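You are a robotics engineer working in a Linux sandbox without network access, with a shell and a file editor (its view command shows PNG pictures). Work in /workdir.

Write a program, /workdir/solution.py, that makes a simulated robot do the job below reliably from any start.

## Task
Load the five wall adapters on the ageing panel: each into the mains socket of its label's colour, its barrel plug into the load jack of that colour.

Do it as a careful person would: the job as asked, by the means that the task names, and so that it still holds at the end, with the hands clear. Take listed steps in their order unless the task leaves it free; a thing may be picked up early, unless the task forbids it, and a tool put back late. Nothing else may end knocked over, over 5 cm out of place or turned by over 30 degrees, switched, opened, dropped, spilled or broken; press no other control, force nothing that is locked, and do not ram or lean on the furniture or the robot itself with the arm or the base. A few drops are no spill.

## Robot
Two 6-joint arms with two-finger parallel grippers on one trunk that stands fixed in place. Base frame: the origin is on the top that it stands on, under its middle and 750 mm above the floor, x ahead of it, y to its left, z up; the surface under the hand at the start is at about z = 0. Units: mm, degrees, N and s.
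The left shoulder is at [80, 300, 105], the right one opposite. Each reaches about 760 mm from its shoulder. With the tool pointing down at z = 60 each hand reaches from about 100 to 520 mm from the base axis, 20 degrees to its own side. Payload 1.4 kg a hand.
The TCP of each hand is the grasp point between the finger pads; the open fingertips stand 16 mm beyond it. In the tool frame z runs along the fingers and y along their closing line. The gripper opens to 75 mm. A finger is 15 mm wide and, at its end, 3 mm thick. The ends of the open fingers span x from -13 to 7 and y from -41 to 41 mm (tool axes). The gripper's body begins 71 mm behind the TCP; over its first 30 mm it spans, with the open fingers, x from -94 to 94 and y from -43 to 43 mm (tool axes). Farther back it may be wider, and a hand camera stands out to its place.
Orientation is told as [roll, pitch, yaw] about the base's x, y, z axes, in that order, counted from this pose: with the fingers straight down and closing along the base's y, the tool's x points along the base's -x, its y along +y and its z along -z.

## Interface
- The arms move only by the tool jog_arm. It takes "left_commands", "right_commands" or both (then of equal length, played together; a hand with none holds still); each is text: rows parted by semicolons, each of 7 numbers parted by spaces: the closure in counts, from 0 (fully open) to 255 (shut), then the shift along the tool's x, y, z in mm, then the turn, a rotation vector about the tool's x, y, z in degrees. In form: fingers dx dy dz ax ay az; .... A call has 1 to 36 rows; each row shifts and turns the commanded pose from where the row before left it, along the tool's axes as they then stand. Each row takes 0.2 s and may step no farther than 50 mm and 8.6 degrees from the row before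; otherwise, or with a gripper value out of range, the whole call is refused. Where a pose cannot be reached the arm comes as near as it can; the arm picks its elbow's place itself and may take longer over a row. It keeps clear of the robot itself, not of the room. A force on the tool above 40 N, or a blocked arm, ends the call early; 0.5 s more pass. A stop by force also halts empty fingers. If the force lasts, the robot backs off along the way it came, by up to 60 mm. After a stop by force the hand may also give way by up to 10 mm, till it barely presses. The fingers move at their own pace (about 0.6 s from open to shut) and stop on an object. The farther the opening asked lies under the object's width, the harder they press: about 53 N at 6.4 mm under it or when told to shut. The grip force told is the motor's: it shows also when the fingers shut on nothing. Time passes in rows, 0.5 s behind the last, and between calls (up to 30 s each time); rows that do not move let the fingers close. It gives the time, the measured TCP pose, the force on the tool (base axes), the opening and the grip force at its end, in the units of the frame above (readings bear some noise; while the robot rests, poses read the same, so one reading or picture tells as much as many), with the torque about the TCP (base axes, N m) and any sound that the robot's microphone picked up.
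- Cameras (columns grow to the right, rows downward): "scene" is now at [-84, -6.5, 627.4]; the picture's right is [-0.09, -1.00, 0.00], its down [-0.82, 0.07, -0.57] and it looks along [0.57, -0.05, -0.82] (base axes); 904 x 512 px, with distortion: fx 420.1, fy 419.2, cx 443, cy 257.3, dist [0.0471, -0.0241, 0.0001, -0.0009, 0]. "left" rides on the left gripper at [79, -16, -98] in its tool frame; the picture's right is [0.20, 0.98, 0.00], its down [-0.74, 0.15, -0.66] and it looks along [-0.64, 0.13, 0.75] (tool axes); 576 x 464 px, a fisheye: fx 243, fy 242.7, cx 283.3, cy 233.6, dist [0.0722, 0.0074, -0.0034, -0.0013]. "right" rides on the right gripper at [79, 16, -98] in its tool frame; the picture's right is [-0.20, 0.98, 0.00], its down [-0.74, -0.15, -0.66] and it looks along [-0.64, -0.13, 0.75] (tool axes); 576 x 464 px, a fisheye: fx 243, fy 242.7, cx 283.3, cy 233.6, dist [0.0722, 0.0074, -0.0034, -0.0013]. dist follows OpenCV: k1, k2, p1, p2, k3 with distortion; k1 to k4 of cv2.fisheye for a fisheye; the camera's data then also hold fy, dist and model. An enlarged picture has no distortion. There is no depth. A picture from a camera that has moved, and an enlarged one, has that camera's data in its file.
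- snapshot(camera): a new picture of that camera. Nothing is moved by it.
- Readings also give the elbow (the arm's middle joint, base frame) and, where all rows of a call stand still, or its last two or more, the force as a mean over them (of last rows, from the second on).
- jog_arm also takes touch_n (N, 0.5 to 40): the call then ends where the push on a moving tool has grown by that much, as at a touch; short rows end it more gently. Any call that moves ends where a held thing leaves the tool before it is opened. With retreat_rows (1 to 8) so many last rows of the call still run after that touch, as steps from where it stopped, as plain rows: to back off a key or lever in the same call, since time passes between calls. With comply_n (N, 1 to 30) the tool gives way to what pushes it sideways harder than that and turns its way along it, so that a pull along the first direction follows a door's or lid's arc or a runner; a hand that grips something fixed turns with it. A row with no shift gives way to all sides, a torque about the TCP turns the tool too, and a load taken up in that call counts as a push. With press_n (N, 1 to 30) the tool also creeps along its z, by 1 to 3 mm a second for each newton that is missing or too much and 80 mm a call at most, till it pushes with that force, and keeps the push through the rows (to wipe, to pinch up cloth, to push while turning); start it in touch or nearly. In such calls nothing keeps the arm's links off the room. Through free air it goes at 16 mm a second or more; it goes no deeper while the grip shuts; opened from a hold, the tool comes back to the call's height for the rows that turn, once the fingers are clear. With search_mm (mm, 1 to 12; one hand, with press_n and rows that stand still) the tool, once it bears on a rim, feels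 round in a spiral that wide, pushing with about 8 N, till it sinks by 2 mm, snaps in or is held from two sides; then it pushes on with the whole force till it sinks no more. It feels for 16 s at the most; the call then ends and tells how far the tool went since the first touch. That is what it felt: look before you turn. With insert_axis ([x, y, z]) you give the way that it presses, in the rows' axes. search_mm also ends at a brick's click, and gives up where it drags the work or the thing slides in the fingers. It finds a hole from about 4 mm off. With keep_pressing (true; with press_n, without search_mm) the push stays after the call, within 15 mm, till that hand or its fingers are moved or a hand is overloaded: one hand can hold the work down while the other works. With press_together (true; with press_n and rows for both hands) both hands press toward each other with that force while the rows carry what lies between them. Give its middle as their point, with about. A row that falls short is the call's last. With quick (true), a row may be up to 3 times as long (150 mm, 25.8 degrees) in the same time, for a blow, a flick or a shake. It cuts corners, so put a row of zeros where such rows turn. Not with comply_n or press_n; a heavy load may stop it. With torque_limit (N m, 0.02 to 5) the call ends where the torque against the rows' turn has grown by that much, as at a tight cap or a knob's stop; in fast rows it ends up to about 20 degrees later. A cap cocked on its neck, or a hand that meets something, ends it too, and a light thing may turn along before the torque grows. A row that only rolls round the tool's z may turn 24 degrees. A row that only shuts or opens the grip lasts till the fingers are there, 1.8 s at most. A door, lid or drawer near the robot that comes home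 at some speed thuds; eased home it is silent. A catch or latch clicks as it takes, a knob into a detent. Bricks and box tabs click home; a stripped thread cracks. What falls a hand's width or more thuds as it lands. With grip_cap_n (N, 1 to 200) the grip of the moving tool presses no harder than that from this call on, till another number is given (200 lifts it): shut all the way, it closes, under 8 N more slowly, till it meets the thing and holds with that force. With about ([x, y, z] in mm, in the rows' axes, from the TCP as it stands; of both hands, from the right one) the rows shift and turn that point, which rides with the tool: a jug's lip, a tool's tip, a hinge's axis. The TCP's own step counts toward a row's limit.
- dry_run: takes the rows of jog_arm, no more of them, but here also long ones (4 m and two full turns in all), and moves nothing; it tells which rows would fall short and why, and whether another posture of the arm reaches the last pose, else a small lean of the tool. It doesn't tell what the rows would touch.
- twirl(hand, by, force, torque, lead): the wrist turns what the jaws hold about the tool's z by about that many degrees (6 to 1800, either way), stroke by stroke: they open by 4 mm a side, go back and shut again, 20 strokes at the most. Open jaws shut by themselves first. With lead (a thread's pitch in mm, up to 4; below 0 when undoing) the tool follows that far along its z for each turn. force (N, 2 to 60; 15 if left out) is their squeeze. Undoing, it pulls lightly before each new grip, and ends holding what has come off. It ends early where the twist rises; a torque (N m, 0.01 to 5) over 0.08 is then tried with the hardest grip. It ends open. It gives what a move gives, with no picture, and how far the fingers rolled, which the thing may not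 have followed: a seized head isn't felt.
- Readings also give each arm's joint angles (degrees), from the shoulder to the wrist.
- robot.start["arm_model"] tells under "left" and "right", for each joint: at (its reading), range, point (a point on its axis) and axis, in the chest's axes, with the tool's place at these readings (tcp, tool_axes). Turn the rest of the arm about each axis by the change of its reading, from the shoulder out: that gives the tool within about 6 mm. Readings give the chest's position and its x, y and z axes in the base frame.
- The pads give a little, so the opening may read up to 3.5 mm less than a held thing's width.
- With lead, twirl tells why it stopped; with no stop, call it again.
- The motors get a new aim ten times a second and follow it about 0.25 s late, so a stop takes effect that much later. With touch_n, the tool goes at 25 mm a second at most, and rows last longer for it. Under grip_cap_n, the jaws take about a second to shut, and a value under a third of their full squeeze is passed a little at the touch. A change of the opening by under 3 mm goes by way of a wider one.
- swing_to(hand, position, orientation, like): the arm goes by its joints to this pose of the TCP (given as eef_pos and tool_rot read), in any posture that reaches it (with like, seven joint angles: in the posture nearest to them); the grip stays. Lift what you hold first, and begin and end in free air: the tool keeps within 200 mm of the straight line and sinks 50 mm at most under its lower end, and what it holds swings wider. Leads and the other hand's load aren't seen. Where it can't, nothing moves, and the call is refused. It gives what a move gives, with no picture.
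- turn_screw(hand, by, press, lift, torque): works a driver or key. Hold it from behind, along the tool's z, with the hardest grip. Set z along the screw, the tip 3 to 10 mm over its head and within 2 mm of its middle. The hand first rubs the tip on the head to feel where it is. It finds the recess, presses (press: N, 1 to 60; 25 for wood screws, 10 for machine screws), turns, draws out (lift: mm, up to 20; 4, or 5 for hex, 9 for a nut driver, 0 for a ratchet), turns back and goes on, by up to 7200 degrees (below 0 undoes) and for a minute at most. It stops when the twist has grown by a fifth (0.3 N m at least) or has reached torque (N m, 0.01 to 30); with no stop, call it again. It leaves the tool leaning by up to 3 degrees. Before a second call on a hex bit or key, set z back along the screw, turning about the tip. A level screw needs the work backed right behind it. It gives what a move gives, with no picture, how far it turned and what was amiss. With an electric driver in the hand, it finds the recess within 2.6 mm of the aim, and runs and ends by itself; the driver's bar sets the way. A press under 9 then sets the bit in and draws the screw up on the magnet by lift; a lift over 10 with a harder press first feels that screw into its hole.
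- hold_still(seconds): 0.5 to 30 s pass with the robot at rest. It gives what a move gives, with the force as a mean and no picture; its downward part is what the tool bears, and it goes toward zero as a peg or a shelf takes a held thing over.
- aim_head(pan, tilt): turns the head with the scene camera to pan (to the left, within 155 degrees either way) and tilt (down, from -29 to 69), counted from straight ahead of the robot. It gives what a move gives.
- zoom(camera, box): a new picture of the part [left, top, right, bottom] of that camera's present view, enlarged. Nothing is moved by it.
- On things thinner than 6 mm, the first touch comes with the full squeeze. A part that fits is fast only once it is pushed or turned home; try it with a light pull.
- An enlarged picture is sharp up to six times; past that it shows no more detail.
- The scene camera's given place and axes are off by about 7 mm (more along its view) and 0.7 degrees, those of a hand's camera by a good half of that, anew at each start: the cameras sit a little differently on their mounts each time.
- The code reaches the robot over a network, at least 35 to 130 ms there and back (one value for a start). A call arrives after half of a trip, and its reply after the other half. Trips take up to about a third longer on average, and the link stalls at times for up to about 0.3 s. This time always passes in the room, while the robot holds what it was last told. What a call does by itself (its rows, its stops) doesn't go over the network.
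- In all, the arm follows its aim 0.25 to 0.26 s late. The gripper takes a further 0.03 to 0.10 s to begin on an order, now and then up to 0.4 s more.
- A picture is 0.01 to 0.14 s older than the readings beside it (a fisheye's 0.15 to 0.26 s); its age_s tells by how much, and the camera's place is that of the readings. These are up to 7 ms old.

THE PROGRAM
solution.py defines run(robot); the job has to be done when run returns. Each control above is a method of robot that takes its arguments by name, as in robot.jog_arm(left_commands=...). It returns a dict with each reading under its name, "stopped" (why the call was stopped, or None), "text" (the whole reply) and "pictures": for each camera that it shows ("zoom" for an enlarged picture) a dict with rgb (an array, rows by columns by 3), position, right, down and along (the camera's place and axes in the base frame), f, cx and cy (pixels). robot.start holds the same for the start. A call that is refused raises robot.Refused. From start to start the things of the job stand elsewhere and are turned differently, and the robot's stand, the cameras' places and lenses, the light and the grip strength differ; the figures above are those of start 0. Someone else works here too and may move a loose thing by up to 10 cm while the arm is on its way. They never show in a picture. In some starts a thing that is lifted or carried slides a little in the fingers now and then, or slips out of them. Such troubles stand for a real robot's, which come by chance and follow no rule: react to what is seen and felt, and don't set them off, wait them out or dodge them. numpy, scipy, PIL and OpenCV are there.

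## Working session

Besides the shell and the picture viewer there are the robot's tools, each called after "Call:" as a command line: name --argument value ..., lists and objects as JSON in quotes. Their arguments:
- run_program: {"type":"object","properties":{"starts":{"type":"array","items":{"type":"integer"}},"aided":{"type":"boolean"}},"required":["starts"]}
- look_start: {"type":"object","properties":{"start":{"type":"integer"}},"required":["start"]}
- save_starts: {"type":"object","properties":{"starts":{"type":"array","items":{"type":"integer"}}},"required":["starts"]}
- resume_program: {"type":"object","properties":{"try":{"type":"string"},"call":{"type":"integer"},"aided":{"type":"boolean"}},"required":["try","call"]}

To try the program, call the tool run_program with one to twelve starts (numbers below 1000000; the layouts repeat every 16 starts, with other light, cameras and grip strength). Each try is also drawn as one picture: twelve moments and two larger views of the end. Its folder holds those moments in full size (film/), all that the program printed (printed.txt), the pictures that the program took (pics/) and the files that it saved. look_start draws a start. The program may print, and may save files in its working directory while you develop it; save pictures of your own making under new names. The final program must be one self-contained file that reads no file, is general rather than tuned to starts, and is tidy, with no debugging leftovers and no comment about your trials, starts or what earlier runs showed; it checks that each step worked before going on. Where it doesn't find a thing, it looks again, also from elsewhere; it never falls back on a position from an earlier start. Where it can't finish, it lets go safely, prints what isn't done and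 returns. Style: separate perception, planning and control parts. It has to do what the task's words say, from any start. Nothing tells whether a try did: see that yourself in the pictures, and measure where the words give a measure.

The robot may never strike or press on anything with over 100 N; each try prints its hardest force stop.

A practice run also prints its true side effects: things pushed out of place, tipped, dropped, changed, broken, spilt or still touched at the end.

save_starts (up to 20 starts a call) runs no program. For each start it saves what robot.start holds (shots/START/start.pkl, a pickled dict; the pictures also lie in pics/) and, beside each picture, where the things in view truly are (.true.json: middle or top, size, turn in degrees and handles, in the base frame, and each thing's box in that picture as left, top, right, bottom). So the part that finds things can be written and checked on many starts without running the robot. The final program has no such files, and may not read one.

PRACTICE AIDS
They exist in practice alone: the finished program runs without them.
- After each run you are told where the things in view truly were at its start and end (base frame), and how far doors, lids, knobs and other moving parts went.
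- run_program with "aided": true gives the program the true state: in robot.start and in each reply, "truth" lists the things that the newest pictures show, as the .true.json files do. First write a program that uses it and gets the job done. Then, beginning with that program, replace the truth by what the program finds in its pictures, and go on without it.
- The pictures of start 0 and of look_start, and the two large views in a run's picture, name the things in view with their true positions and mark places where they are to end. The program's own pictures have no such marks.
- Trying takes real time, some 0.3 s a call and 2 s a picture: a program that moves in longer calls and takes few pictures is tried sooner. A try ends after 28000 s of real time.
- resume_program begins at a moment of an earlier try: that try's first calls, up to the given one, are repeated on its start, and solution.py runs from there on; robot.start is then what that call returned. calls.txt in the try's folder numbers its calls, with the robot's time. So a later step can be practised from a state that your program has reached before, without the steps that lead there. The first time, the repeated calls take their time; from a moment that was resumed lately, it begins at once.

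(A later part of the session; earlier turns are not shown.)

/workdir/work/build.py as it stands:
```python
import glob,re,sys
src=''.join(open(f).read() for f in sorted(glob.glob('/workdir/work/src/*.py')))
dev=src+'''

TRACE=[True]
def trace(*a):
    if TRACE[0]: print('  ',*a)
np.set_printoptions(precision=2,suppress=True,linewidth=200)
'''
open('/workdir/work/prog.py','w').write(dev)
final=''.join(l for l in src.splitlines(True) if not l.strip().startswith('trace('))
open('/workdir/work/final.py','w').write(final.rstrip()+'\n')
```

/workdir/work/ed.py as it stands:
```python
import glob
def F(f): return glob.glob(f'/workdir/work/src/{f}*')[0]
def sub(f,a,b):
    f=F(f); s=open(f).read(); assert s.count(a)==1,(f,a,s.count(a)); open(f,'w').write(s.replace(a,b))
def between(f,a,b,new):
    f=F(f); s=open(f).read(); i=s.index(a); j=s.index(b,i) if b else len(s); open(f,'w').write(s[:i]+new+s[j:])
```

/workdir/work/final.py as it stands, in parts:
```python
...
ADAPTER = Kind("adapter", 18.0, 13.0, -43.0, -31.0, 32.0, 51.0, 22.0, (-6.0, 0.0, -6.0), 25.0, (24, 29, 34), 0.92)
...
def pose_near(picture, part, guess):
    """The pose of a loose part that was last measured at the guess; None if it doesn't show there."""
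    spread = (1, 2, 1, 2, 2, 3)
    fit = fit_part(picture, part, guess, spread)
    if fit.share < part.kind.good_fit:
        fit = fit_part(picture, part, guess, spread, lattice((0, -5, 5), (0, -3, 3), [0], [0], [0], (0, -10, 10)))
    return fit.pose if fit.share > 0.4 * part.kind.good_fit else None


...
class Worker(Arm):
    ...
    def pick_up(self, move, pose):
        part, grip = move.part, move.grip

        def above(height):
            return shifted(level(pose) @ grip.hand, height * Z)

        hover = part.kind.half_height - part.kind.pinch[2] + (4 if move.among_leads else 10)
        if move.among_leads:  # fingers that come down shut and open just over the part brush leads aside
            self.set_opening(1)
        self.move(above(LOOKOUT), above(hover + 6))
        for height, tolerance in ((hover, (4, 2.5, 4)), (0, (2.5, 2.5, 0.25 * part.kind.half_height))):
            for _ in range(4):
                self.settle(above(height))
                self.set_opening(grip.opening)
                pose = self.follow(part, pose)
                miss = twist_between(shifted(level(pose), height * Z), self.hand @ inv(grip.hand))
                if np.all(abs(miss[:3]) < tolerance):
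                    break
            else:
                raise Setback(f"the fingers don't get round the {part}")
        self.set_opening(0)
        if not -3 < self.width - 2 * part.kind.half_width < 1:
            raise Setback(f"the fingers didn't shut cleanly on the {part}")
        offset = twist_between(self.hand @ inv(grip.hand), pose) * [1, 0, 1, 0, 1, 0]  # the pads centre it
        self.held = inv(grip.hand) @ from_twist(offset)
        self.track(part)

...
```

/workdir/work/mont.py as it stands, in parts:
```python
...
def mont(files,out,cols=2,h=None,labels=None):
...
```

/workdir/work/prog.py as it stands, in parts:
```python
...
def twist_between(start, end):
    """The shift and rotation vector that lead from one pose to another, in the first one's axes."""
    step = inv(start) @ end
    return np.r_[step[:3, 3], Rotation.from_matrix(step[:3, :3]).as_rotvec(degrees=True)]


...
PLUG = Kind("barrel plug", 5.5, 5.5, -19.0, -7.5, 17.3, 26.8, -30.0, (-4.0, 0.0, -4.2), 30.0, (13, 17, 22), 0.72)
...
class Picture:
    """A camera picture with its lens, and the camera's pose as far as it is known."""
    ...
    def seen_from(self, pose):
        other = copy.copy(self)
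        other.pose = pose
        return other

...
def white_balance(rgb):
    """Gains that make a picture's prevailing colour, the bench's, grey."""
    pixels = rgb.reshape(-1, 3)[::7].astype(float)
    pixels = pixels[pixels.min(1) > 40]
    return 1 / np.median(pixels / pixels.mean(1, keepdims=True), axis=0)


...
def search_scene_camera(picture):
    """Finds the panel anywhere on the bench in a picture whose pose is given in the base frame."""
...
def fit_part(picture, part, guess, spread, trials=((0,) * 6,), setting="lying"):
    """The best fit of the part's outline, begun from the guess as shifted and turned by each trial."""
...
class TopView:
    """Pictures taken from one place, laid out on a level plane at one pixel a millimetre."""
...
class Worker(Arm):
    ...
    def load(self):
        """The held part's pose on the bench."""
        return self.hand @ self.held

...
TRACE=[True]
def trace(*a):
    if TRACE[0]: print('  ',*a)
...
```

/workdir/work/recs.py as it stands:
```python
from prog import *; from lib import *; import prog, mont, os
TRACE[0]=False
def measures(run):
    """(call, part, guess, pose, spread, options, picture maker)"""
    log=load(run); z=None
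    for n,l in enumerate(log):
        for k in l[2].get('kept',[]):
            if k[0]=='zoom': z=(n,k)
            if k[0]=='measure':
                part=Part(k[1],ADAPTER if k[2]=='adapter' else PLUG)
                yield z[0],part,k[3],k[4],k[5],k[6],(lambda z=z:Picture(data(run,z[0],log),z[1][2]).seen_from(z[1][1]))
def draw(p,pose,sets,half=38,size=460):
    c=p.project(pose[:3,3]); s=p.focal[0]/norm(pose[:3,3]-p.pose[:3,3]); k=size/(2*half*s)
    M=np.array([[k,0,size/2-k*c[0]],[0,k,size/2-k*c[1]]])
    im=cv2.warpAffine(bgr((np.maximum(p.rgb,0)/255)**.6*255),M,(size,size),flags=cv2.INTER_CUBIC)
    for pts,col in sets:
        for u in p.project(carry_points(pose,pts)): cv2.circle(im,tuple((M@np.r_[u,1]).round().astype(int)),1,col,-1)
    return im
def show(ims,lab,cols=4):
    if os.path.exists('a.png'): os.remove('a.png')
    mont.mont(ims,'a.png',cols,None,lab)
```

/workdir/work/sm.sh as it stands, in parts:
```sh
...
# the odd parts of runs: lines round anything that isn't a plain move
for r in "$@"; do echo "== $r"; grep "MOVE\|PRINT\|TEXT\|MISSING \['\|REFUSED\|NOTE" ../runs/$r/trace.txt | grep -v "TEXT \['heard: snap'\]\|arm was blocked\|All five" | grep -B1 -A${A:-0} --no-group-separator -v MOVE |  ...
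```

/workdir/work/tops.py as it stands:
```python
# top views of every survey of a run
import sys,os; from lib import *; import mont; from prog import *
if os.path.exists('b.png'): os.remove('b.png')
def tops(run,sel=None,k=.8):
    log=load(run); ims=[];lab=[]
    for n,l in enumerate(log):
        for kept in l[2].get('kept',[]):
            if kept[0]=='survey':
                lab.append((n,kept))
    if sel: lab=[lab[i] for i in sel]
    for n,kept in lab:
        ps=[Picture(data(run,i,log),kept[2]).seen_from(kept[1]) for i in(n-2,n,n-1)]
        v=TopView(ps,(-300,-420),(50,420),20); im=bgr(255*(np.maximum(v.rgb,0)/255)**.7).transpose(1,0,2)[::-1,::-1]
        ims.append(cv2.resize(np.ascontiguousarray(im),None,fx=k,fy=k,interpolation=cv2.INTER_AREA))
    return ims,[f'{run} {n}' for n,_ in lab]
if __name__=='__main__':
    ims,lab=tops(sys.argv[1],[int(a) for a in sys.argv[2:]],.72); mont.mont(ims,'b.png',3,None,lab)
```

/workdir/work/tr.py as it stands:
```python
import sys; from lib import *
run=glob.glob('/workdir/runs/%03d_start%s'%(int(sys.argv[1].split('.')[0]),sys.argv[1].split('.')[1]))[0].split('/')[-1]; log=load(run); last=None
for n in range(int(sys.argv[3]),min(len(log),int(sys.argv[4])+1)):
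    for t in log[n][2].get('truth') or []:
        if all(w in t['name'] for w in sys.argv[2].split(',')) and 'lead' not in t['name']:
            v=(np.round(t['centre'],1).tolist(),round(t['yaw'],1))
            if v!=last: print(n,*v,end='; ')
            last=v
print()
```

View /workdir/work/b.png

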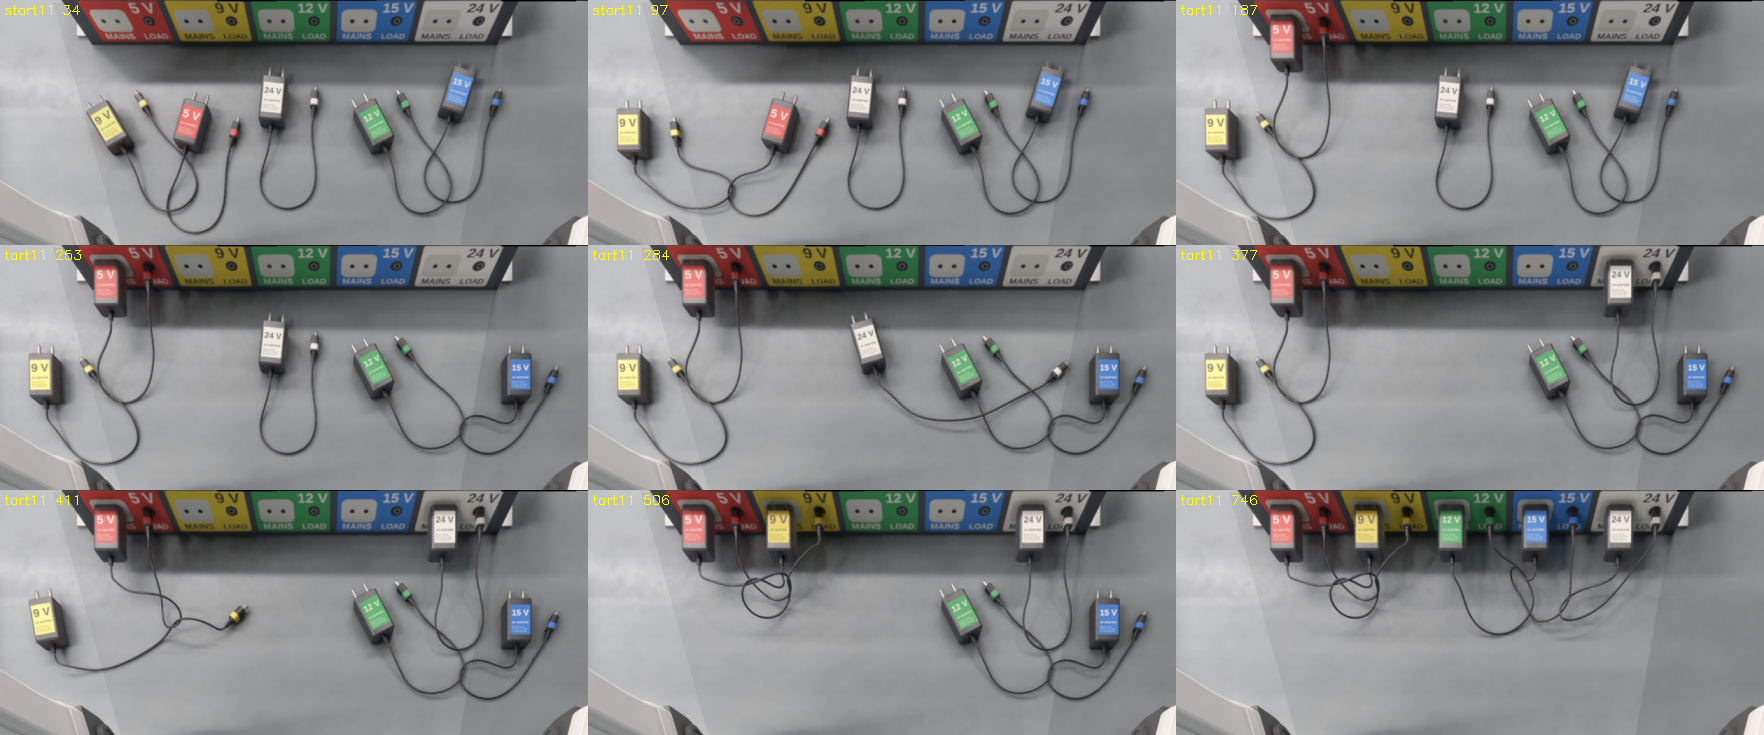

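```bash
cd /workdir/work && cat > /tmp/v.py <<'E'
from recs import *
R=[]
for run in ('015_start0','015_start13','015_start15','015_start10'):
    seen=set()
    for n,part,g,pose,sp,op,pic in measures(run):
        if part.kind is PLUG and op['setting']=='lying' and sp[0]==1 and n not in seen:
            seen.add(n); p=pic(); e=(inv(g)@p.pose)[:3,3]; R.append((part,g,p,np.degrees(np.arcsin(e[2]/norm(e)))))
print(np.histogram([r[3] for r in R],np.arange(15,50,3)))
for lo,hi in((0,28),(28,90)):
  for sp in ((1,2,1,2,2,3),(1,2,.1,2,.3,3),(1,2,.1,2,2,3),(1,2,.25,2,2,3)):
    T=[np.r_[twist_between(g,(f:=fit_part(p,part,g,sp)).pose)[[0,2,4]],f.share] for part,g,p,e in R if lo<e<=hi]
    print(lo,sp,len(T),*np.percentile(T,[2,50,98],axis=0))
E
python3 - < /tmp/v.py; python3 - <<'E'
from prog import *; from lib import *; import mont,os
TRACE[0]=False
ims=[];lab=[]
for s in range(16):
    st=pickle.load(open(f'../shots/{s}/start.pkl','rb')); d=st['pictures']['scene']
    p=Picture(d,white_balance(d['rgb'])); p=p.seen_from(search_scene_camera(p))
    v=TopView([p],(-300,-420),(-10,420),8); im=bgr(255*(np.maximum(v.rgb,0)/255)**.7).transpose(1,0,2)[::-1,::-1]
    ims.append(cv2.resize(np.ascontiguousarray(im),None,fx=.55,fy=.55,interpolation=cv2.INTER_AREA)); lab.append(str(s))
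os.remove('b.png'); mont.mont(ims,'b.png',4,None,lab)
E
```

```text
(array([ 1,  3, 21, 41, 11, 33,  8,  0,  0,  1,  0]), array([15, 18, 21, 24, 27, 30, 33, 36, 39, 42, 45, 48]))
0 (1, 2, 1, 2, 2, 3) 70 [-1.02 -1.14 -0.64  0.54] [ 0.47 -0.32 -0.16  0.78] [2.99 0.45 0.11 0.89]
0 (1, 2, 0.1, 2, 0.3, 3) 70 [-1.19 -0.13 -0.33  0.5 ] [-0.04 -0.03 -0.05  0.78] [1.23 0.09 0.13 0.88]
0 (1, 2, 0.1, 2, 2, 3) 70 [-1.18 -0.14 -0.44  0.5 ] [-0.04 -0.04 -0.07  0.78] [1.26 0.09 0.21 0.88]
0 (1, 2, 0.25, 2, 2, 3) 70 [-0.77 -0.55 -0.46  0.52] [ 0.13 -0.13 -0.11  0.78] [1.37 0.27 0.12 0.87]
28 (1, 2, 1, 2, 2, 3) 50 [-1.44 -0.15 -0.56  0.76] [-0.45  0.33 -0.05  0.85] [0.21 1.53 0.25 0.92]
28 (1, 2, 0.1, 2, 0.3, 3) 50 [-0.86 -0.02 -0.49  0.77] [ 0.2   0.05 -0.25  0.85] [1.46 0.13 0.13 0.93]
28 (1, 2, 0.1, 2, 2, 3) 50 [-0.86 -0.01 -0.59  0.77] [ 0.23  0.03 -0.3   0.84] [1.5  0.11 0.16 0.91]
28 (1, 2, 0.25, 2, 2, 3) 50 [-0.85 -0.06 -0.59  0.76] [-0.03  0.14 -0.21  0.85] [0.93 0.53 0.15 0.93]
```

View /workdir/work/b.png

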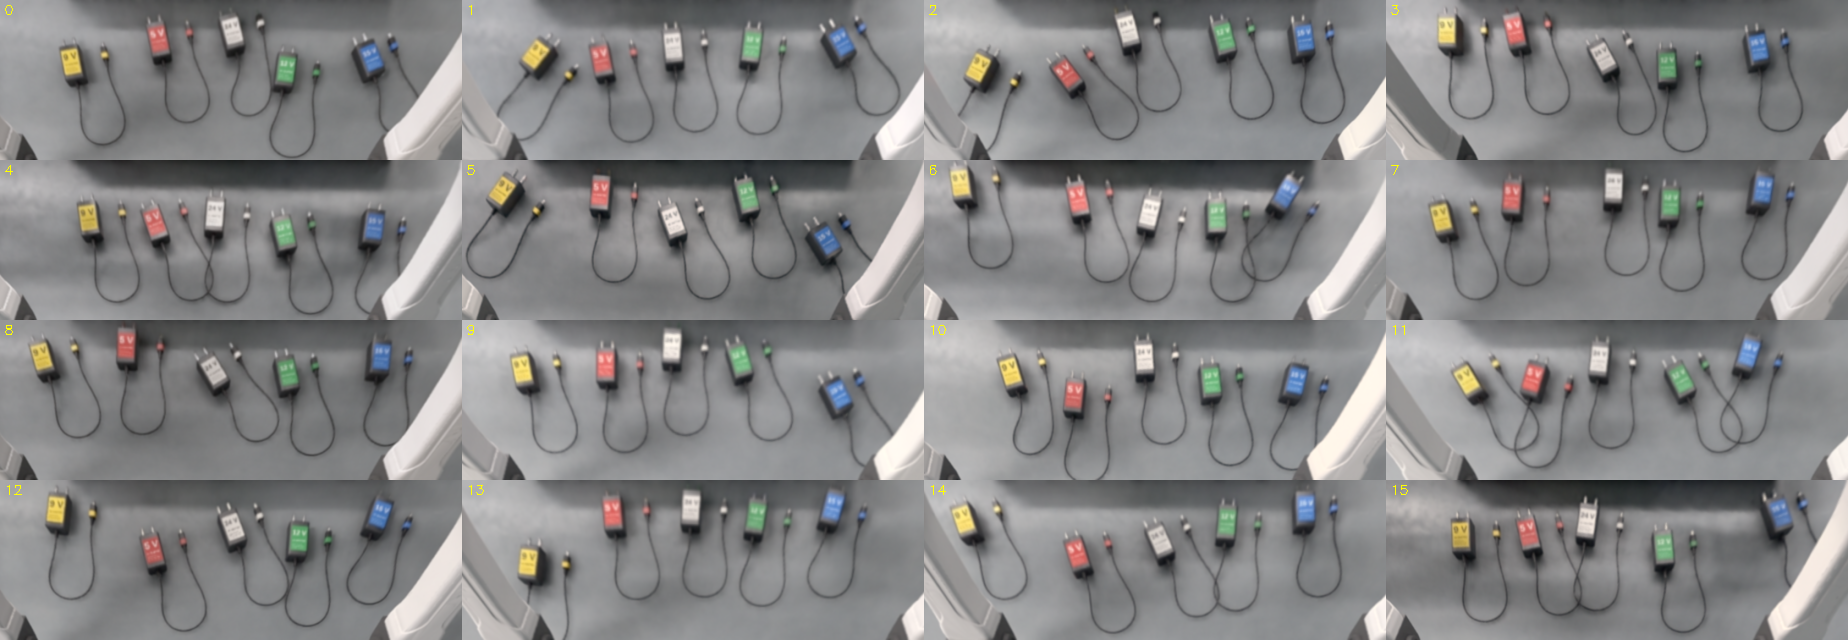

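```bash
cd /workdir/work && python3 - <<'E'
from ed import *
sub('c_','''    spread = (1, 2, 1, 2, 2, 3)
''','''    eye = (inv(guess) @ picture.pose)[:3, 3]
    shows_depth = part.kind is ADAPTER or eye[2] > 0.47 * norm(eye)  # a plug seen end on doesn't
    spread = (1, 2, 1 if shows_depth else 0.12, 2, 2, 3)
''')
sub('g_','(0, (2.5, 2.5, 0.25 * part.kind.half_height))','(0, (3, 2.5, 2.2))')
E
python3 build.py; cp -r src src_v3
```

```text
(no output)
```

Call:
run_program --starts '[6,22,38,27,43,20]' --aided true

```text
start 6: the program ran to its end; ended at 1402 s after 1323 calls; force stops 0; side effects: none; picture: runs/016_start6/film.png
truly, at the start (base frame, mm): red-label adapter lead middle [250.0, 37.0, 4.0]; red-label wall adapter middle [336.0, 88.0, 13.0], turned -79.0 degrees; red-ring barrel plug middle [357.0, 33.0, 6.0], turned -79.0 degrees; yellow-label adapter lead middle [276.0, 249.0, 4.0]; yellow-label wall adapter middle [364.0, 295.0, 13.0], turned -82.0 degrees; yellow-ring barrel plug middle [382.0, 239.0, 6.0], turned -82.0 degrees; green-label adapter lead middle [213.0, -197.0, 4.0]; green-label wall adapter middle [306.0, -159.0, 13.0], turned -88.0 degrees; green-ring barrel plug middle [318.0, -217.0, 6.0], turned -88.0 degrees; blue-label adapter lead middle [247.0, -262.0, 4.0]; blue-label wall adapter middle [345.0, -284.0, 13.0], turned -122.0 degrees; blue-ring barrel plug middle [323.0, -338.0, 6.0], turned -122.0 degrees; white-label adapter lead middle [212.0, -52.0, 4.0]; white-label wall adapter middle [312.0, -41.0, 13.0], turned -104.0 degrees; white-ring barrel plug middle [308.0, -100.0, 6.0], turned -104.0 degrees; green terminal block middle [339.0, 443.0, 19.0], turned 0.0 degrees
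truly, at the end (base frame, mm): red-label adapter lead middle [309.0, 169.0, 21.0]; red-label wall adapter middle [397.0, 200.0, 42.0], turned -90.0 degrees; red-ring barrel plug middle [412.0, 148.0, 42.0], turned -90.0 degrees; yellow-label adapter lead middle [308.0, 59.0, 21.0]; yellow-label wall adapter middle [397.0, 86.0, 41.0], turned -90.0 degrees; yellow-ring barrel plug middle [412.0, 34.0, 42.0], turned -90.0 degrees; green-label adapter lead middle [324.0, -90.0, 21.0]; green-label wall adapter middle [397.0, -28.0, 42.0], turned -90.0 degrees; green-ring barrel plug middle [412.0, -80.0, 42.0], turned -90.0 degrees; blue-label adapter lead middle [273.0, -158.0, 19.0]; blue-label wall adapter middle [397.0, -142.0, 42.0], turned -90.0 degrees; blue-ring barrel plug middle [269.0, -247.0, 12.0], turned 161.0 degrees; white-label adapter lead middle [317.0, -258.0, 20.0]; white-label wall adapter middle [397.0, -255.0, 42.0], turned -92.0 degrees; white-ring barrel plug middle [412.0, -308.0, 42.0], turned -90.0 degrees; green terminal block middle [339.0, 443.0, 19.0], turned 0.0 degrees
Setback: the white barrel plug hasn't stayed home.
Setback: the white barrel plug doesn't go into its socket.
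Setback: the fingers don't get round the green barrel plug.
Setback: the right arm was held up: stopped in row 7 (right hand): the held thing left the tool; the commanded pose is now the measured one.
Setback: the fingers didn't shut cleanly on the blue barrel plug.
Not plugged in: blue barrel plug.
real 2755s cpu 169s calls 1324

start 22: the program ran to its end; ended at 930 s after 841 calls; force stops 0; side effects: none; picture: runs/016_start22/film.png
truly, at the start (base frame, mm): red-label adapter lead middle [250.0, 37.0, 4.0]; red-label wall adapter middle [336.0, 88.0, 13.0], turned -79.0 degrees; red-ring barrel plug middle [357.0, 33.0, 6.0], turned -79.0 degrees; yellow-label adapter lead middle [276.0, 249.0, 4.0]; yellow-label wall adapter middle [364.0, 295.0, 13.0], turned -82.0 degrees; yellow-ring barrel plug middle [382.0, 239.0, 6.0], turned -82.0 degrees; green-label adapter lead middle [213.0, -197.0, 4.0]; green-label wall adapter middle [306.0, -159.0, 13.0], turned -88.0 degrees; green-ring barrel plug middle [318.0, -217.0, 6.0], turned -88.0 degrees; blue-label adapter lead middle [247.0, -262.0, 4.0]; blue-label wall adapter middle [345.0, -284.0, 13.0], turned -122.0 degrees; blue-ring barrel plug middle [323.0, -338.0, 6.0], turned -122.0 degrees; white-label adapter lead middle [212.0, -52.0, 4.0]; white-label wall adapter middle [312.0, -41.0, 13.0], turned -104.0 degrees; white-ring barrel plug middle [308.0, -100.0, 6.0], turned -104.0 degrees; green terminal block middle [339.0, 443.0, 19.0], turned 0.0 degrees
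truly, at the end (base frame, mm): red-label adapter lead middle [309.0, 169.0, 21.0]; red-label wall adapter middle [397.0, 200.0, 42.0], turned -90.0 degrees; red-ring barrel plug middle [412.0, 148.0, 42.0], turned -90.0 degrees; yellow-label adapter lead middle [308.0, 55.0, 21.0]; yellow-label wall adapter middle [397.0, 86.0, 42.0], turned -90.0 degrees; yellow-ring barrel plug middle [412.0, 34.0, 42.0], turned -90.0 degrees; green-label adapter lead middle [323.0, -90.0, 22.0]; green-label wall adapter middle [397.0, -28.0, 42.0], turned -90.0 degrees; green-ring barrel plug middle [412.0, -80.0, 42.0], turned -90.0 degrees; blue-label adapter lead middle [256.0, -149.0, 18.0]; blue-label wall adapter middle [397.0, -142.0, 42.0], turned -90.0 degrees; blue-ring barrel plug middle [237.0, -197.0, 6.0], turned 115.0 degrees; white-label adapter lead middle [309.0, -280.0, 21.0]; white-label wall adapter middle [397.0, -256.0, 42.0], turned -90.0 degrees; white-ring barrel plug middle [412.0, -308.0, 42.0], turned -90.0 degrees; green terminal block middle [339.0, 443.0, 19.0], turned 0.0 degrees
Setback: the fingers don't get round the blue barrel plug.
Not plugged in: blue barrel plug.
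real 1790s cpu 86s calls 842

start 38: the program ran to its end; ended at 809 s after 729 calls; force stops 1, the hardest at 40 N; side effects: none; picture: runs/016_start38/film.png
truly, at the start (base frame, mm): red-label adapter lead middle [250.0, 37.0, 4.0]; red-label wall adapter middle [336.0, 88.0, 13.0], turned -79.0 degrees; red-ring barrel plug middle [357.0, 33.0, 6.0], turned -79.0 degrees; yellow-label adapter lead middle [276.0, 249.0, 4.0]; yellow-label wall adapter middle [364.0, 295.0, 13.0], turned -82.0 degrees; yellow-ring barrel plug middle [382.0, 239.0, 6.0], turned -82.0 degrees; green-label adapter lead middle [213.0, -197.0, 4.0]; green-label wall adapter middle [306.0, -159.0, 13.0], turned -88.0 degrees; green-ring barrel plug middle [318.0, -217.0, 6.0], turned -88.0 degrees; blue-label adapter lead middle [247.0, -262.0, 4.0]; blue-label wall adapter middle [345.0, -284.0, 13.0], turned -122.0 degrees; blue-ring barrel plug middle [323.0, -338.0, 6.0], turned -122.0 degrees; white-label adapter lead middle [212.0, -52.0, 4.0]; white-label wall adapter middle [312.0, -41.0, 13.0], turned -104.0 degrees; white-ring barrel plug middle [308.0, -100.0, 6.0], turned -104.0 degrees; green terminal block middle [339.0, 443.0, 19.0], turned 0.0 degrees
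truly, at the end (base frame, mm): red-label adapter lead middle [309.0, 169.0, 21.0]; red-label wall adapter middle [398.0, 200.0, 42.0], turned -90.0 degrees; red-ring barrel plug middle [412.0, 148.0, 42.0], turned -90.0 degrees; yellow-label adapter lead middle [309.0, 59.0, 21.0]; yellow-label wall adapter middle [397.0, 86.0, 42.0], turned -90.0 degrees; yellow-ring barrel plug middle [412.0, 34.0, 42.0], turned -90.0 degrees; green-label adapter lead middle [324.0, -90.0, 20.0]; green-label wall adapter middle [397.0, -28.0, 42.0], turned -90.0 degrees; green-ring barrel plug middle [412.0, -80.0, 42.0], turned -90.0 degrees; blue-label adapter lead middle [327.0, -149.0, 18.0]; blue-label wall adapter middle [397.0, -142.0, 42.0], turned -90.0 degrees; blue-ring barrel plug middle [410.0, -194.0, 42.0], turned -90.0 degrees; white-label adapter lead middle [307.0, -281.0, 23.0]; white-label wall adapter middle [397.0, -256.0, 42.0], turned -90.0 degrees; white-ring barrel plug middle [411.0, -307.0, 42.0], turned -92.0 degrees; green terminal block middle [339.0, 443.0, 19.0], turned 0.0 degrees
Setback: the right arm was held up: stopped in row 5 (right hand): the force on the tool passed its limit at 40 N (the readings are from after the stop); the commanded pose is now the measured one.
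All five adapters and their plugs are home.
real 1586s cpu 72s calls 730

start 27: the program ran to its end; ended at 802 s after 728 calls; force stops 0; side effects: none; picture: runs/016_start27/film.png
truly, at the start (base frame, mm): red-label adapter lead middle [201.0, 189.0, 4.0]; red-label wall adapter middle [301.0, 196.0, 13.0], turned -106.0 degrees; red-ring barrel plug middle [295.0, 137.0, 6.0], turned -106.0 degrees; yellow-label adapter lead middle [234.0, 238.0, 4.0]; yellow-label wall adapter middle [298.0, 316.0, 13.0], turned -59.0 degrees; yellow-ring barrel plug middle [336.0, 272.0, 6.0], turned -59.0 degrees; green-label adapter lead middle [232.0, -137.0, 4.0]; green-label wall adapter middle [300.0, -63.0, 13.0], turned -63.0 degrees; green-ring barrel plug middle [336.0, -110.0, 6.0], turned -63.0 degrees; blue-label adapter lead middle [246.0, -190.0, 4.0]; blue-label wall adapter middle [346.0, -186.0, 13.0], turned -107.0 degrees; blue-ring barrel plug middle [339.0, -245.0, 6.0], turned -107.0 degrees; white-label adapter lead middle [238.0, 55.0, 4.0]; white-label wall adapter middle [335.0, 79.0, 13.0], turned -96.0 degrees; white-ring barrel plug middle [340.0, 20.0, 6.0], turned -96.0 degrees; burn-in chart middle [629.0, 241.0, 94.0], turned -94.0 degrees
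truly, at the end (base frame, mm): red-label adapter lead middle [338.0, 231.0, 35.0]; red-label wall adapter middle [398.0, 300.0, 42.0], turned -90.0 degrees; red-ring barrel plug middle [412.0, 248.0, 42.0], turned -90.0 degrees; yellow-label adapter lead middle [330.0, 192.0, 35.0]; yellow-label wall adapter middle [398.0, 186.0, 42.0], turned -90.0 degrees; yellow-ring barrel plug middle [412.0, 134.0, 42.0], turned 128.0 degrees; green-label adapter lead middle [324.0, 10.0, 20.0]; green-label wall adapter middle [397.0, 72.0, 42.0], turned -90.0 degrees; green-ring barrel plug middle [412.0, 20.0, 42.0], turned -90.0 degrees; blue-label adapter lead middle [335.0, -55.0, 20.0]; blue-label wall adapter middle [397.0, -42.0, 42.0], turned -90.0 degrees; blue-ring barrel plug middle [412.0, -94.0, 42.0], turned -90.0 degrees; white-label adapter lead middle [327.0, -140.0, 28.0]; white-label wall adapter middle [397.0, -156.0, 42.0], turned -90.0 degrees; white-ring barrel plug middle [412.0, -207.0, 42.0], turned -92.0 degrees; green terminal block middle [339.0, 543.0, 19.0], turned 0.0 degrees
All five adapters and their plugs are home.
real 1666s cpu 70s calls 729

start 43: the program ran to its end; ended at 891 s after 777 calls; force stops 0; side effects: blue barrel plug is still touched; picture: runs/016_start43/film.png
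truly, at the start (base frame, mm): red-label adapter lead middle [201.0, 189.0, 4.0]; red-label wall adapter middle [301.0, 196.0, 13.0], turned -106.0 degrees; red-ring barrel plug middle [295.0, 137.0, 6.0], turned -106.0 degrees; yellow-label adapter lead middle [234.0, 238.0, 4.0]; yellow-label wall adapter middle [298.0, 316.0, 13.0], turned -59.0 degrees; yellow-ring barrel plug middle [336.0, 272.0, 6.0], turned -59.0 degrees; green-label adapter lead middle [232.0, -137.0, 4.0]; green-label wall adapter middle [300.0, -63.0, 13.0], turned -63.0 degrees; green-ring barrel plug middle [336.0, -110.0, 6.0], turned -63.0 degrees; blue-label adapter lead middle [246.0, -190.0, 4.0]; blue-label wall adapter middle [346.0, -186.0, 13.0], turned -107.0 degrees; blue-ring barrel plug middle [339.0, -245.0, 6.0], turned -107.0 degrees; white-label adapter lead middle [238.0, 55.0, 4.0]; white-label wall adapter middle [335.0, 79.0, 13.0], turned -96.0 degrees; white-ring barrel plug middle [340.0, 20.0, 6.0], turned -96.0 degrees; burn-in chart middle [629.0, 241.0, 94.0], turned -94.0 degrees
truly, at the end (base frame, mm): green-label adapter lead middle [325.0, 9.0, 20.0]; green-label wall adapter middle [398.0, 72.0, 42.0], turned -90.0 degrees; green-ring barrel plug middle [412.0, 20.0, 42.0], turned -90.0 degrees; blue-label adapter lead middle [310.0, -70.0, 13.0]; blue-label wall adapter middle [397.0, -42.0, 42.0], turned -90.0 degrees; blue-ring barrel plug middle [262.0, -195.0, 10.0], turned 180.0 degrees; white-label adapter lead middle [310.0, -161.0, 26.0]; white-label wall adapter middle [397.0, -156.0, 42.0], turned -90.0 degrees; white-ring barrel plug middle [411.0, -207.0, 42.0], turned -92.0 degrees
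Setback: the left hand is caught on something.
Setback: the fingers don't get round the blue barrel plug.
Traceback (most recent call last):
  File "/workdir/work/proxy.py", line 31, in wrap
    try: fn(p)
         ~~^^^
  File "/workdir/work/prog.py", line 1697, in run
    job.work()
    ~~~~~~~~^^
  File "/workdir/work/prog.py", line 1568, in work
    self.attempt(move)
    ~~~~~~~~~~~~^^^^^^
  File "/workdir/work/prog.py", line 1644, in attempt
    self.carry_out(move)
    ~~~~~~~~~~~~~~^^^^^^
  File "/workdir/work/prog.py", line 1662, in carry_out
    arm.pick_up(move, self.poses[part])
    ~~~~~~~~~~~^^^^^^^^^^^^^^^^^^^^^^^^
  File "/workdir/work/prog.py", line 1445, in pick_up
    self.track(part)
    ~~~~~~~~~~^^^^^^
  File "/workdir/work/prog.py", line 1456, in track
    pose = pose_in_fingers(self.close_up(corners), part, self.load)
  File "/workdir/work/prog.py", line 510, in pose_in_fingers
    fit = fit_part(picture, part, guess, spread, setting="held")
  File "/workdir/work/prog.py", line 474, in fit_part
    fits.append(fit_outline([picture], outline, start, spread, reaches))
                ~~~~~~~~~~~^^^^^^^^^^^^^^^^^^^^^^^^^^^^^^^^^^^^^^^^^^^^
  File "/workdir/work/prog.py", line 317, in fit_outline
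    placed = carry_outline(guess @ from_twist(twist), outline)
  File "/workdir/work/prog.py", line 262, in carry_outline
    moved[:, :3] = outline[:, :3] @ pose[:3, :3].T
                   ~~~~~~~^^^^^^^
IndexError: too many indices for array: array is 1-dimensional, but 2 were indexed

real 1794s cpu 77s calls 778

start 20: the program ran to its end; ended at 753 s after 720 calls; force stops 0; side effects: none; picture: runs/016_start20/film.png
truly, at the start (base frame, mm): red-label adapter lead middle [217.0, 23.0, 4.0]; red-label wall adapter middle [294.0, 87.0, 13.0], turned -70.0 degrees; red-ring barrel plug middle [324.0, 36.0, 6.0], turned -70.0 degrees; yellow-label adapter lead middle [214.0, 156.0, 4.0]; yellow-label wall adapter middle [302.0, 204.0, 13.0], turned -81.0 degrees; yellow-ring barrel plug middle [321.0, 148.0, 6.0], turned -81.0 degrees; green-label adapter lead middle [193.0, -199.0, 4.0]; green-label wall adapter middle [276.0, -144.0, 13.0], turned -76.0 degrees; green-ring barrel plug middle [300.0, -198.0, 6.0], turned -76.0 degrees; blue-label adapter lead middle [190.0, -327.0, 4.0]; blue-label wall adapter middle [287.0, -304.0, 13.0], turned -97.0 degrees; blue-ring barrel plug middle [291.0, -363.0, 6.0], turned -97.0 degrees; white-label adapter lead middle [213.0, -49.0, 4.0]; white-label wall adapter middle [309.0, -22.0, 13.0], turned -94.0 degrees; white-ring barrel plug middle [316.0, -80.0, 6.0], turned -94.0 degrees; green terminal block middle [339.0, 443.0, 19.0], turned 0.0 degrees
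truly, at the end (base frame, mm): red-label adapter lead middle [309.0, 169.0, 21.0]; red-label wall adapter middle [397.0, 200.0, 42.0], turned -90.0 degrees; red-ring barrel plug middle [412.0, 148.0, 42.0], turned -90.0 degrees; yellow-label adapter lead middle [308.0, 59.0, 21.0]; yellow-label wall adapter middle [397.0, 86.0, 42.0], turned -90.0 degrees; yellow-ring barrel plug middle [412.0, 34.0, 42.0], turned -90.0 degrees; green-label adapter lead middle [309.0, -58.0, 21.0]; green-label wall adapter middle [397.0, -28.0, 42.0], turned -90.0 degrees; green-ring barrel plug middle [412.0, -80.0, 42.0], turned -90.0 degrees; blue-label adapter lead middle [309.0, -177.0, 20.0]; blue-label wall adapter middle [397.0, -142.0, 42.0], turned -90.0 degrees; blue-ring barrel plug middle [412.0, -194.0, 42.0], turned -90.0 degrees; white-label adapter lead middle [309.0, -285.0, 20.0]; white-label wall adapter middle [397.0, -256.0, 42.0], turned -90.0 degrees; white-ring barrel plug middle [412.0, -308.0, 42.0], turned -90.0 degrees; green terminal block middle [339.0, 443.0, 19.0], turned 0.0 degrees
All five adapters and their plugs are home.
real 1468s cpu 69s calls 721
```

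```bash
cd /workdir/work && cat > mv.sh <<'E'
#!/bin/bash
# mv.sh run from : moves and notes from a call on
grep "MOVE\|NOTE\|PRINT\|TEXT" ../runs/$1/trace.txt | grep -v "TEXT \['heard: snap'\]\|arm was blocked" | awk -v f=${2:-0} '{n=substr($1,2)+0; if(n>=f)print}' | sed 's/barrel //; s/\.0 / /g; s/\. / /g; s/\.\]/]/g; s/MOVE //; s/array//g; s/\(\.[0-9]\)[0-9]*//g; s/PRINT Setback: the//; s/NOTE //' | cut -c1-110 | head -${N:-30}
E
chmod +x mv.sh; N=16 ./mv.sh 016_start22 600; echo; N=8 ./mv.sh 016_start38 520; grep "GAP\|in socket blue barrel\|snap" ../runs/016_start38/trace.txt | tail -6 | cut -c1-100; python3 - <<'E'
import sys; sys.argv=['x']
from tops import *
a,b=tops('016_start22',None,1.0); k=[0,2,6,8,12,13,14,len(a)-1]
ims=[a[i][:,370:] for i in k]; lab=[b[i][-10:] for i in k]
a,b=tops('016_start43',None,1.0); k=[12,13,14,15]
ims+=[a[i][:,370:] for i in k]; lab+=[b[i][-10:] for i in k]
mont.mont(ims,'b.png',4,None,lab)
E
```

```text
[615] blue adapter right [-127 -295] -56 -> [-32 -92] 0 grip 25 0 8 0 True
[663] blue plug right [-183 -195] -110 -> [-190 -160] 0 grip -10 0 8 0 True
[685]  fingers don't get round the blue plug.
[692] blue plug right [-183 -197] -108 -> [-190 -160] 0 grip 0 -3 8 0 True
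[745] blue plug right [-192 -168] 12 -> [-190 -140] 0 grip 20 8 8 0 True
[785] blue plug right [-194 -148] 26 -> [-190 -140] 0 grip 10 -3 8 0 True
[819] search blue plug [-191 -148]
[824] found (([-190, -147, 4 ]), ([1, -0, 24 ]))
[841] PRINT Not plugged in: blue plug.

[561] green plug right [-111 -169] 44 -> [-17 -30] 0 grip 30 0 8 0 True
[603] blue adapter right [-128 -292] -56 -> [-32 -92] 0 grip 25 0 8 0 True
[654] blue plug right [-176 -204] -106 -> [-190 -160] 0 grip 0 0 8 0 True
[673] TEXT ['stopped in row 5 (right hand): the force on the tool passed its limit at 40 N (the readings are f
[673]  right arm was held up: stopped in row 5 (right hand): the force on the tool passed its limit at 40 N (t
[689] blue plug right [-187 -208] -88 -> [-17 -144] 0 grip 20 -3 8 0 True
[729] PRINT All five adapters and their plugs are home.
[644] GAP -0.1 24 True [0.1 0.53 -0.41 0.11 -0.96 -0.04]
[718] GAP 4.98
[719] TEXT ['heard: snap']
[721] GAP 0.09 13 True [-0.09 -0.19 -0.12 -0.02 0.42 0.18]
[725] in socket blue barrel plug 0.6 0.88
[729] in socket blue barrel plug 1.1 0.56
```

View /workdir/work/b.png

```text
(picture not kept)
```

```bash
cd /workdir/work; python3 tr.py 16.38 blue,plug 715 730; python3 tr.py 16.38 white,plug 370 730; sed -n '/^\[654\] MOVE/,/^\[689\] MOVE/p' ../runs/016_start38/trace.txt | grep -v "fix\|look\|sag\|detect" | cut -c1-120 | head -16; python3 - <<'E'
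from lib import *
L=load('016_start38')
for n in (671,672,673,674):
    r=L[n][2]
    if 'time' in r: print(n,L[n][0],r['right_eef_pos'],r['right_tool_rot'],r['right_ft_force'],r['right_joint angles'],r['right_width'])
E
echo; N=30 ./mv.sh 016_start6 330 | grep -v "yellow\|green"; echo; ./mv.sh 016_start43 660 | head -8; tail -n 60 ../runs/016_start43/trace.txt | grep "measure\|width" | tail -4 | cut -c1-130
```

```text
715 [395.0, -195.0, 41.0] -89.0; 716 [406.0, -194.0, 42.0] -90.0; 719 [410.0, -194.0, 42.0] -90.0; 
370 [397.0, -309.0, 41.0] -90.0; 371 [406.0, -308.0, 42.0] -90.0; 374 [412.0, -308.0, 42.0] -90.0; 674 [411.0, -307.0, 42.0] -92.0; 
[654] MOVE blue barrel plug right [-176. -204.] -106.0 -> [-190. -160.] 0.0 grip 0.0 0.0 8.0 0.0 True
[658] measure lying 6 0.7 [-173.12 -205.03 5.43] [0.52 1.14 -102.49] [0.74 -1.21 -0.07 0.56 1.11 -4.5 ]
[658] measure lying 36 0.7 [-172.58 -204.02 7.82] [0.43 2.58 -102.34] [-0.33 -0.81 2.32 0.53 2.56 -4.35]
[664] measure lying 1 0.83 [-172.96 -206.16 5.16] [2.11 0.73 -101.69] [1.08 0.4 -0.25 1.58 -0.39 0.81]
[664] miss [-1.84 1.42 1.04 0.62 -0.03 -0.6 ]
[667] measure lying 1 0.83 [-172.89 -206.43 4.53] [3. 0.51 -101.62] [0.25 0.1 -0.63 0.89 -0.22 0.07]
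[667] miss [-0.93 -0.13 0.51 -0.08 -0.11 0.14]
[668] width 10.1
[670] measure held 1 0.95 [-173.37 -206.39 4.25] [-0.18 0.6 -101.48] [0.07 -0. -0.28 -0. 0.09 0. ]
[673] TEXT ['stopped in row 5 (right hand): the force on the tool passed its limit at 40 N (the readings are from after 
[673] PRINT Setback: the right arm was held up: stopped in row 5 (right hand): the force on the tool passed its limit at
[679] measure held 1 0.95 [-173.31 -206.45 15.6 ] [0.71 0.78 -101.77] [0.08 -0.01 -0.11 -0. 0.07 0.01]
[684] anchor [-0.73 0.9 0.13 0.03 0.18 -0.15]
[687] MISSING []
[689] MOVE blue barrel plug right [-187. -208.] -88.0 -> [-17. -144.] 0.0 grip 20.0 -3.0 8.0 0.0 True
671 jog_arm [248.5, -254.2, 35.1] [0.7, -0.7, -99.9] [0.5, -0.9, -1.3] [1.5, -17.7, 0.0, 140.1, 57.1, 90.8, 101.5] 10.1
672 jog_arm [251.5, -253.9, 110.1] [0.8, -0.8, -100.1] [0.1, -1.5, -2.2] [1.7, -20.2, 0.0, 124.3, 75.2, 91.0, 101.8] 10.1
673 jog_arm [252.3, -250.9, 108.6] [1.1, -0.9, -91.9] [0.7, 0.0, 0.3] [2.4, -18.9, 0.0, 123.9, 74.1, 91.0, 94.3] 10.2
674 jog_arm [250.1, -251.4, 124.6] [0.6, -0.9, -91.6] [-1.2, 0.6, -1.1] [2.2, -18.8, 0.0, 120.1, 78.2, 91.0, 93.8] 10.1

[348] white plug right [-124 -250] -8 -> [-17 -258] 0 grip 30 0 8 0 True
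[384]  white plug hasn't stayed home.
[391] white plug right [-19 -258] 0 -> [-17 -258] 0 grip 35 -3 8 0 True
[472]  white plug doesn't go into its socket.
[476] TEXT ['heard: pop']
[757] blue adapter right [-128 -288] -62 -> [-32 -92] 0 grip 25 0 8 0 True
[778] TEXT ['stopped in row 7 (right hand): the held thing left the tool; the commanded pose is now the measur
[778]  right arm was held up: stopped in row 7 (right hand): the held thing left the tool; the commanded pose 
[787] blue adapter right [-124 -280] -78 -> [-32 -92] 0 grip 20 0 8 0 True
[835] blue plug right [-178 -215] -114 -> [-190 -160] 0 grip 0 0 8 0 True
[867] blue plug right [-185 -168] -144 -> [-190 -160] -35 grip 0 0 8 180 True
[871] elsewhere (([-193, -171, 21]), ([-52, 22, 11]))
[880] blue plug right [-194 -171] 11 -> [-17 -144] 0 grip 20 0 8 0 True
[898]  fingers didn't shut cleanly on the blue plug.
[906] blue plug right [-186 -167] -142 -> [-190 -160] -35 grip 0 -3 8 180 True
[911] elsewhere None
[911] search blue plug [-186 -166]
[960] found None
[966] blue plug right [-186 -167] -142 -> [-190 -160] -35 grip -10 8 4 180 True
[971] elsewhere None
[971] search blue plug [-186 -166]
[1020] found None
[1026] blue plug right [-186 -167] -142 -> [-190 -160] -35 grip 0 0 8 180 True

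[673] blue plug left [-159 -235] -110 -> [-17 -144] 0 grip 35 0 8 0 True
[701]  left hand is caught on something.
[717] blue plug left [-160 -243] -114 -> [-17 -144] 0 grip 35 -3 8 0 True
[745]  fingers don't get round the blue plug.
[752] blue plug left [-163 -244] -106 -> [-17 -144] 0 grip 35 8 4 0 True
[777] PRINT Traceback (most recent call last):
[771] measure lying 27 0.71 [-165.78 -233.28 17.65] [0.01 21.21 -90.02] [-2.25 -0.22 0.14 -0.87 0.67 -0.09]
[774] measure lying 1 0.46 [-166.22 -233.15 17.79] [5.72 22.57 -85.38] [-0.17 -0.44 0.08 3.98 1.57 4.23]
[774] measure lying 27 0.74 [-166.37 -235.61 17.04] [-2.16 20.83 -90.18] [2.4 -0.59 0.28 -2.11 -0.38 -0.15]
[775] width 9.8
```

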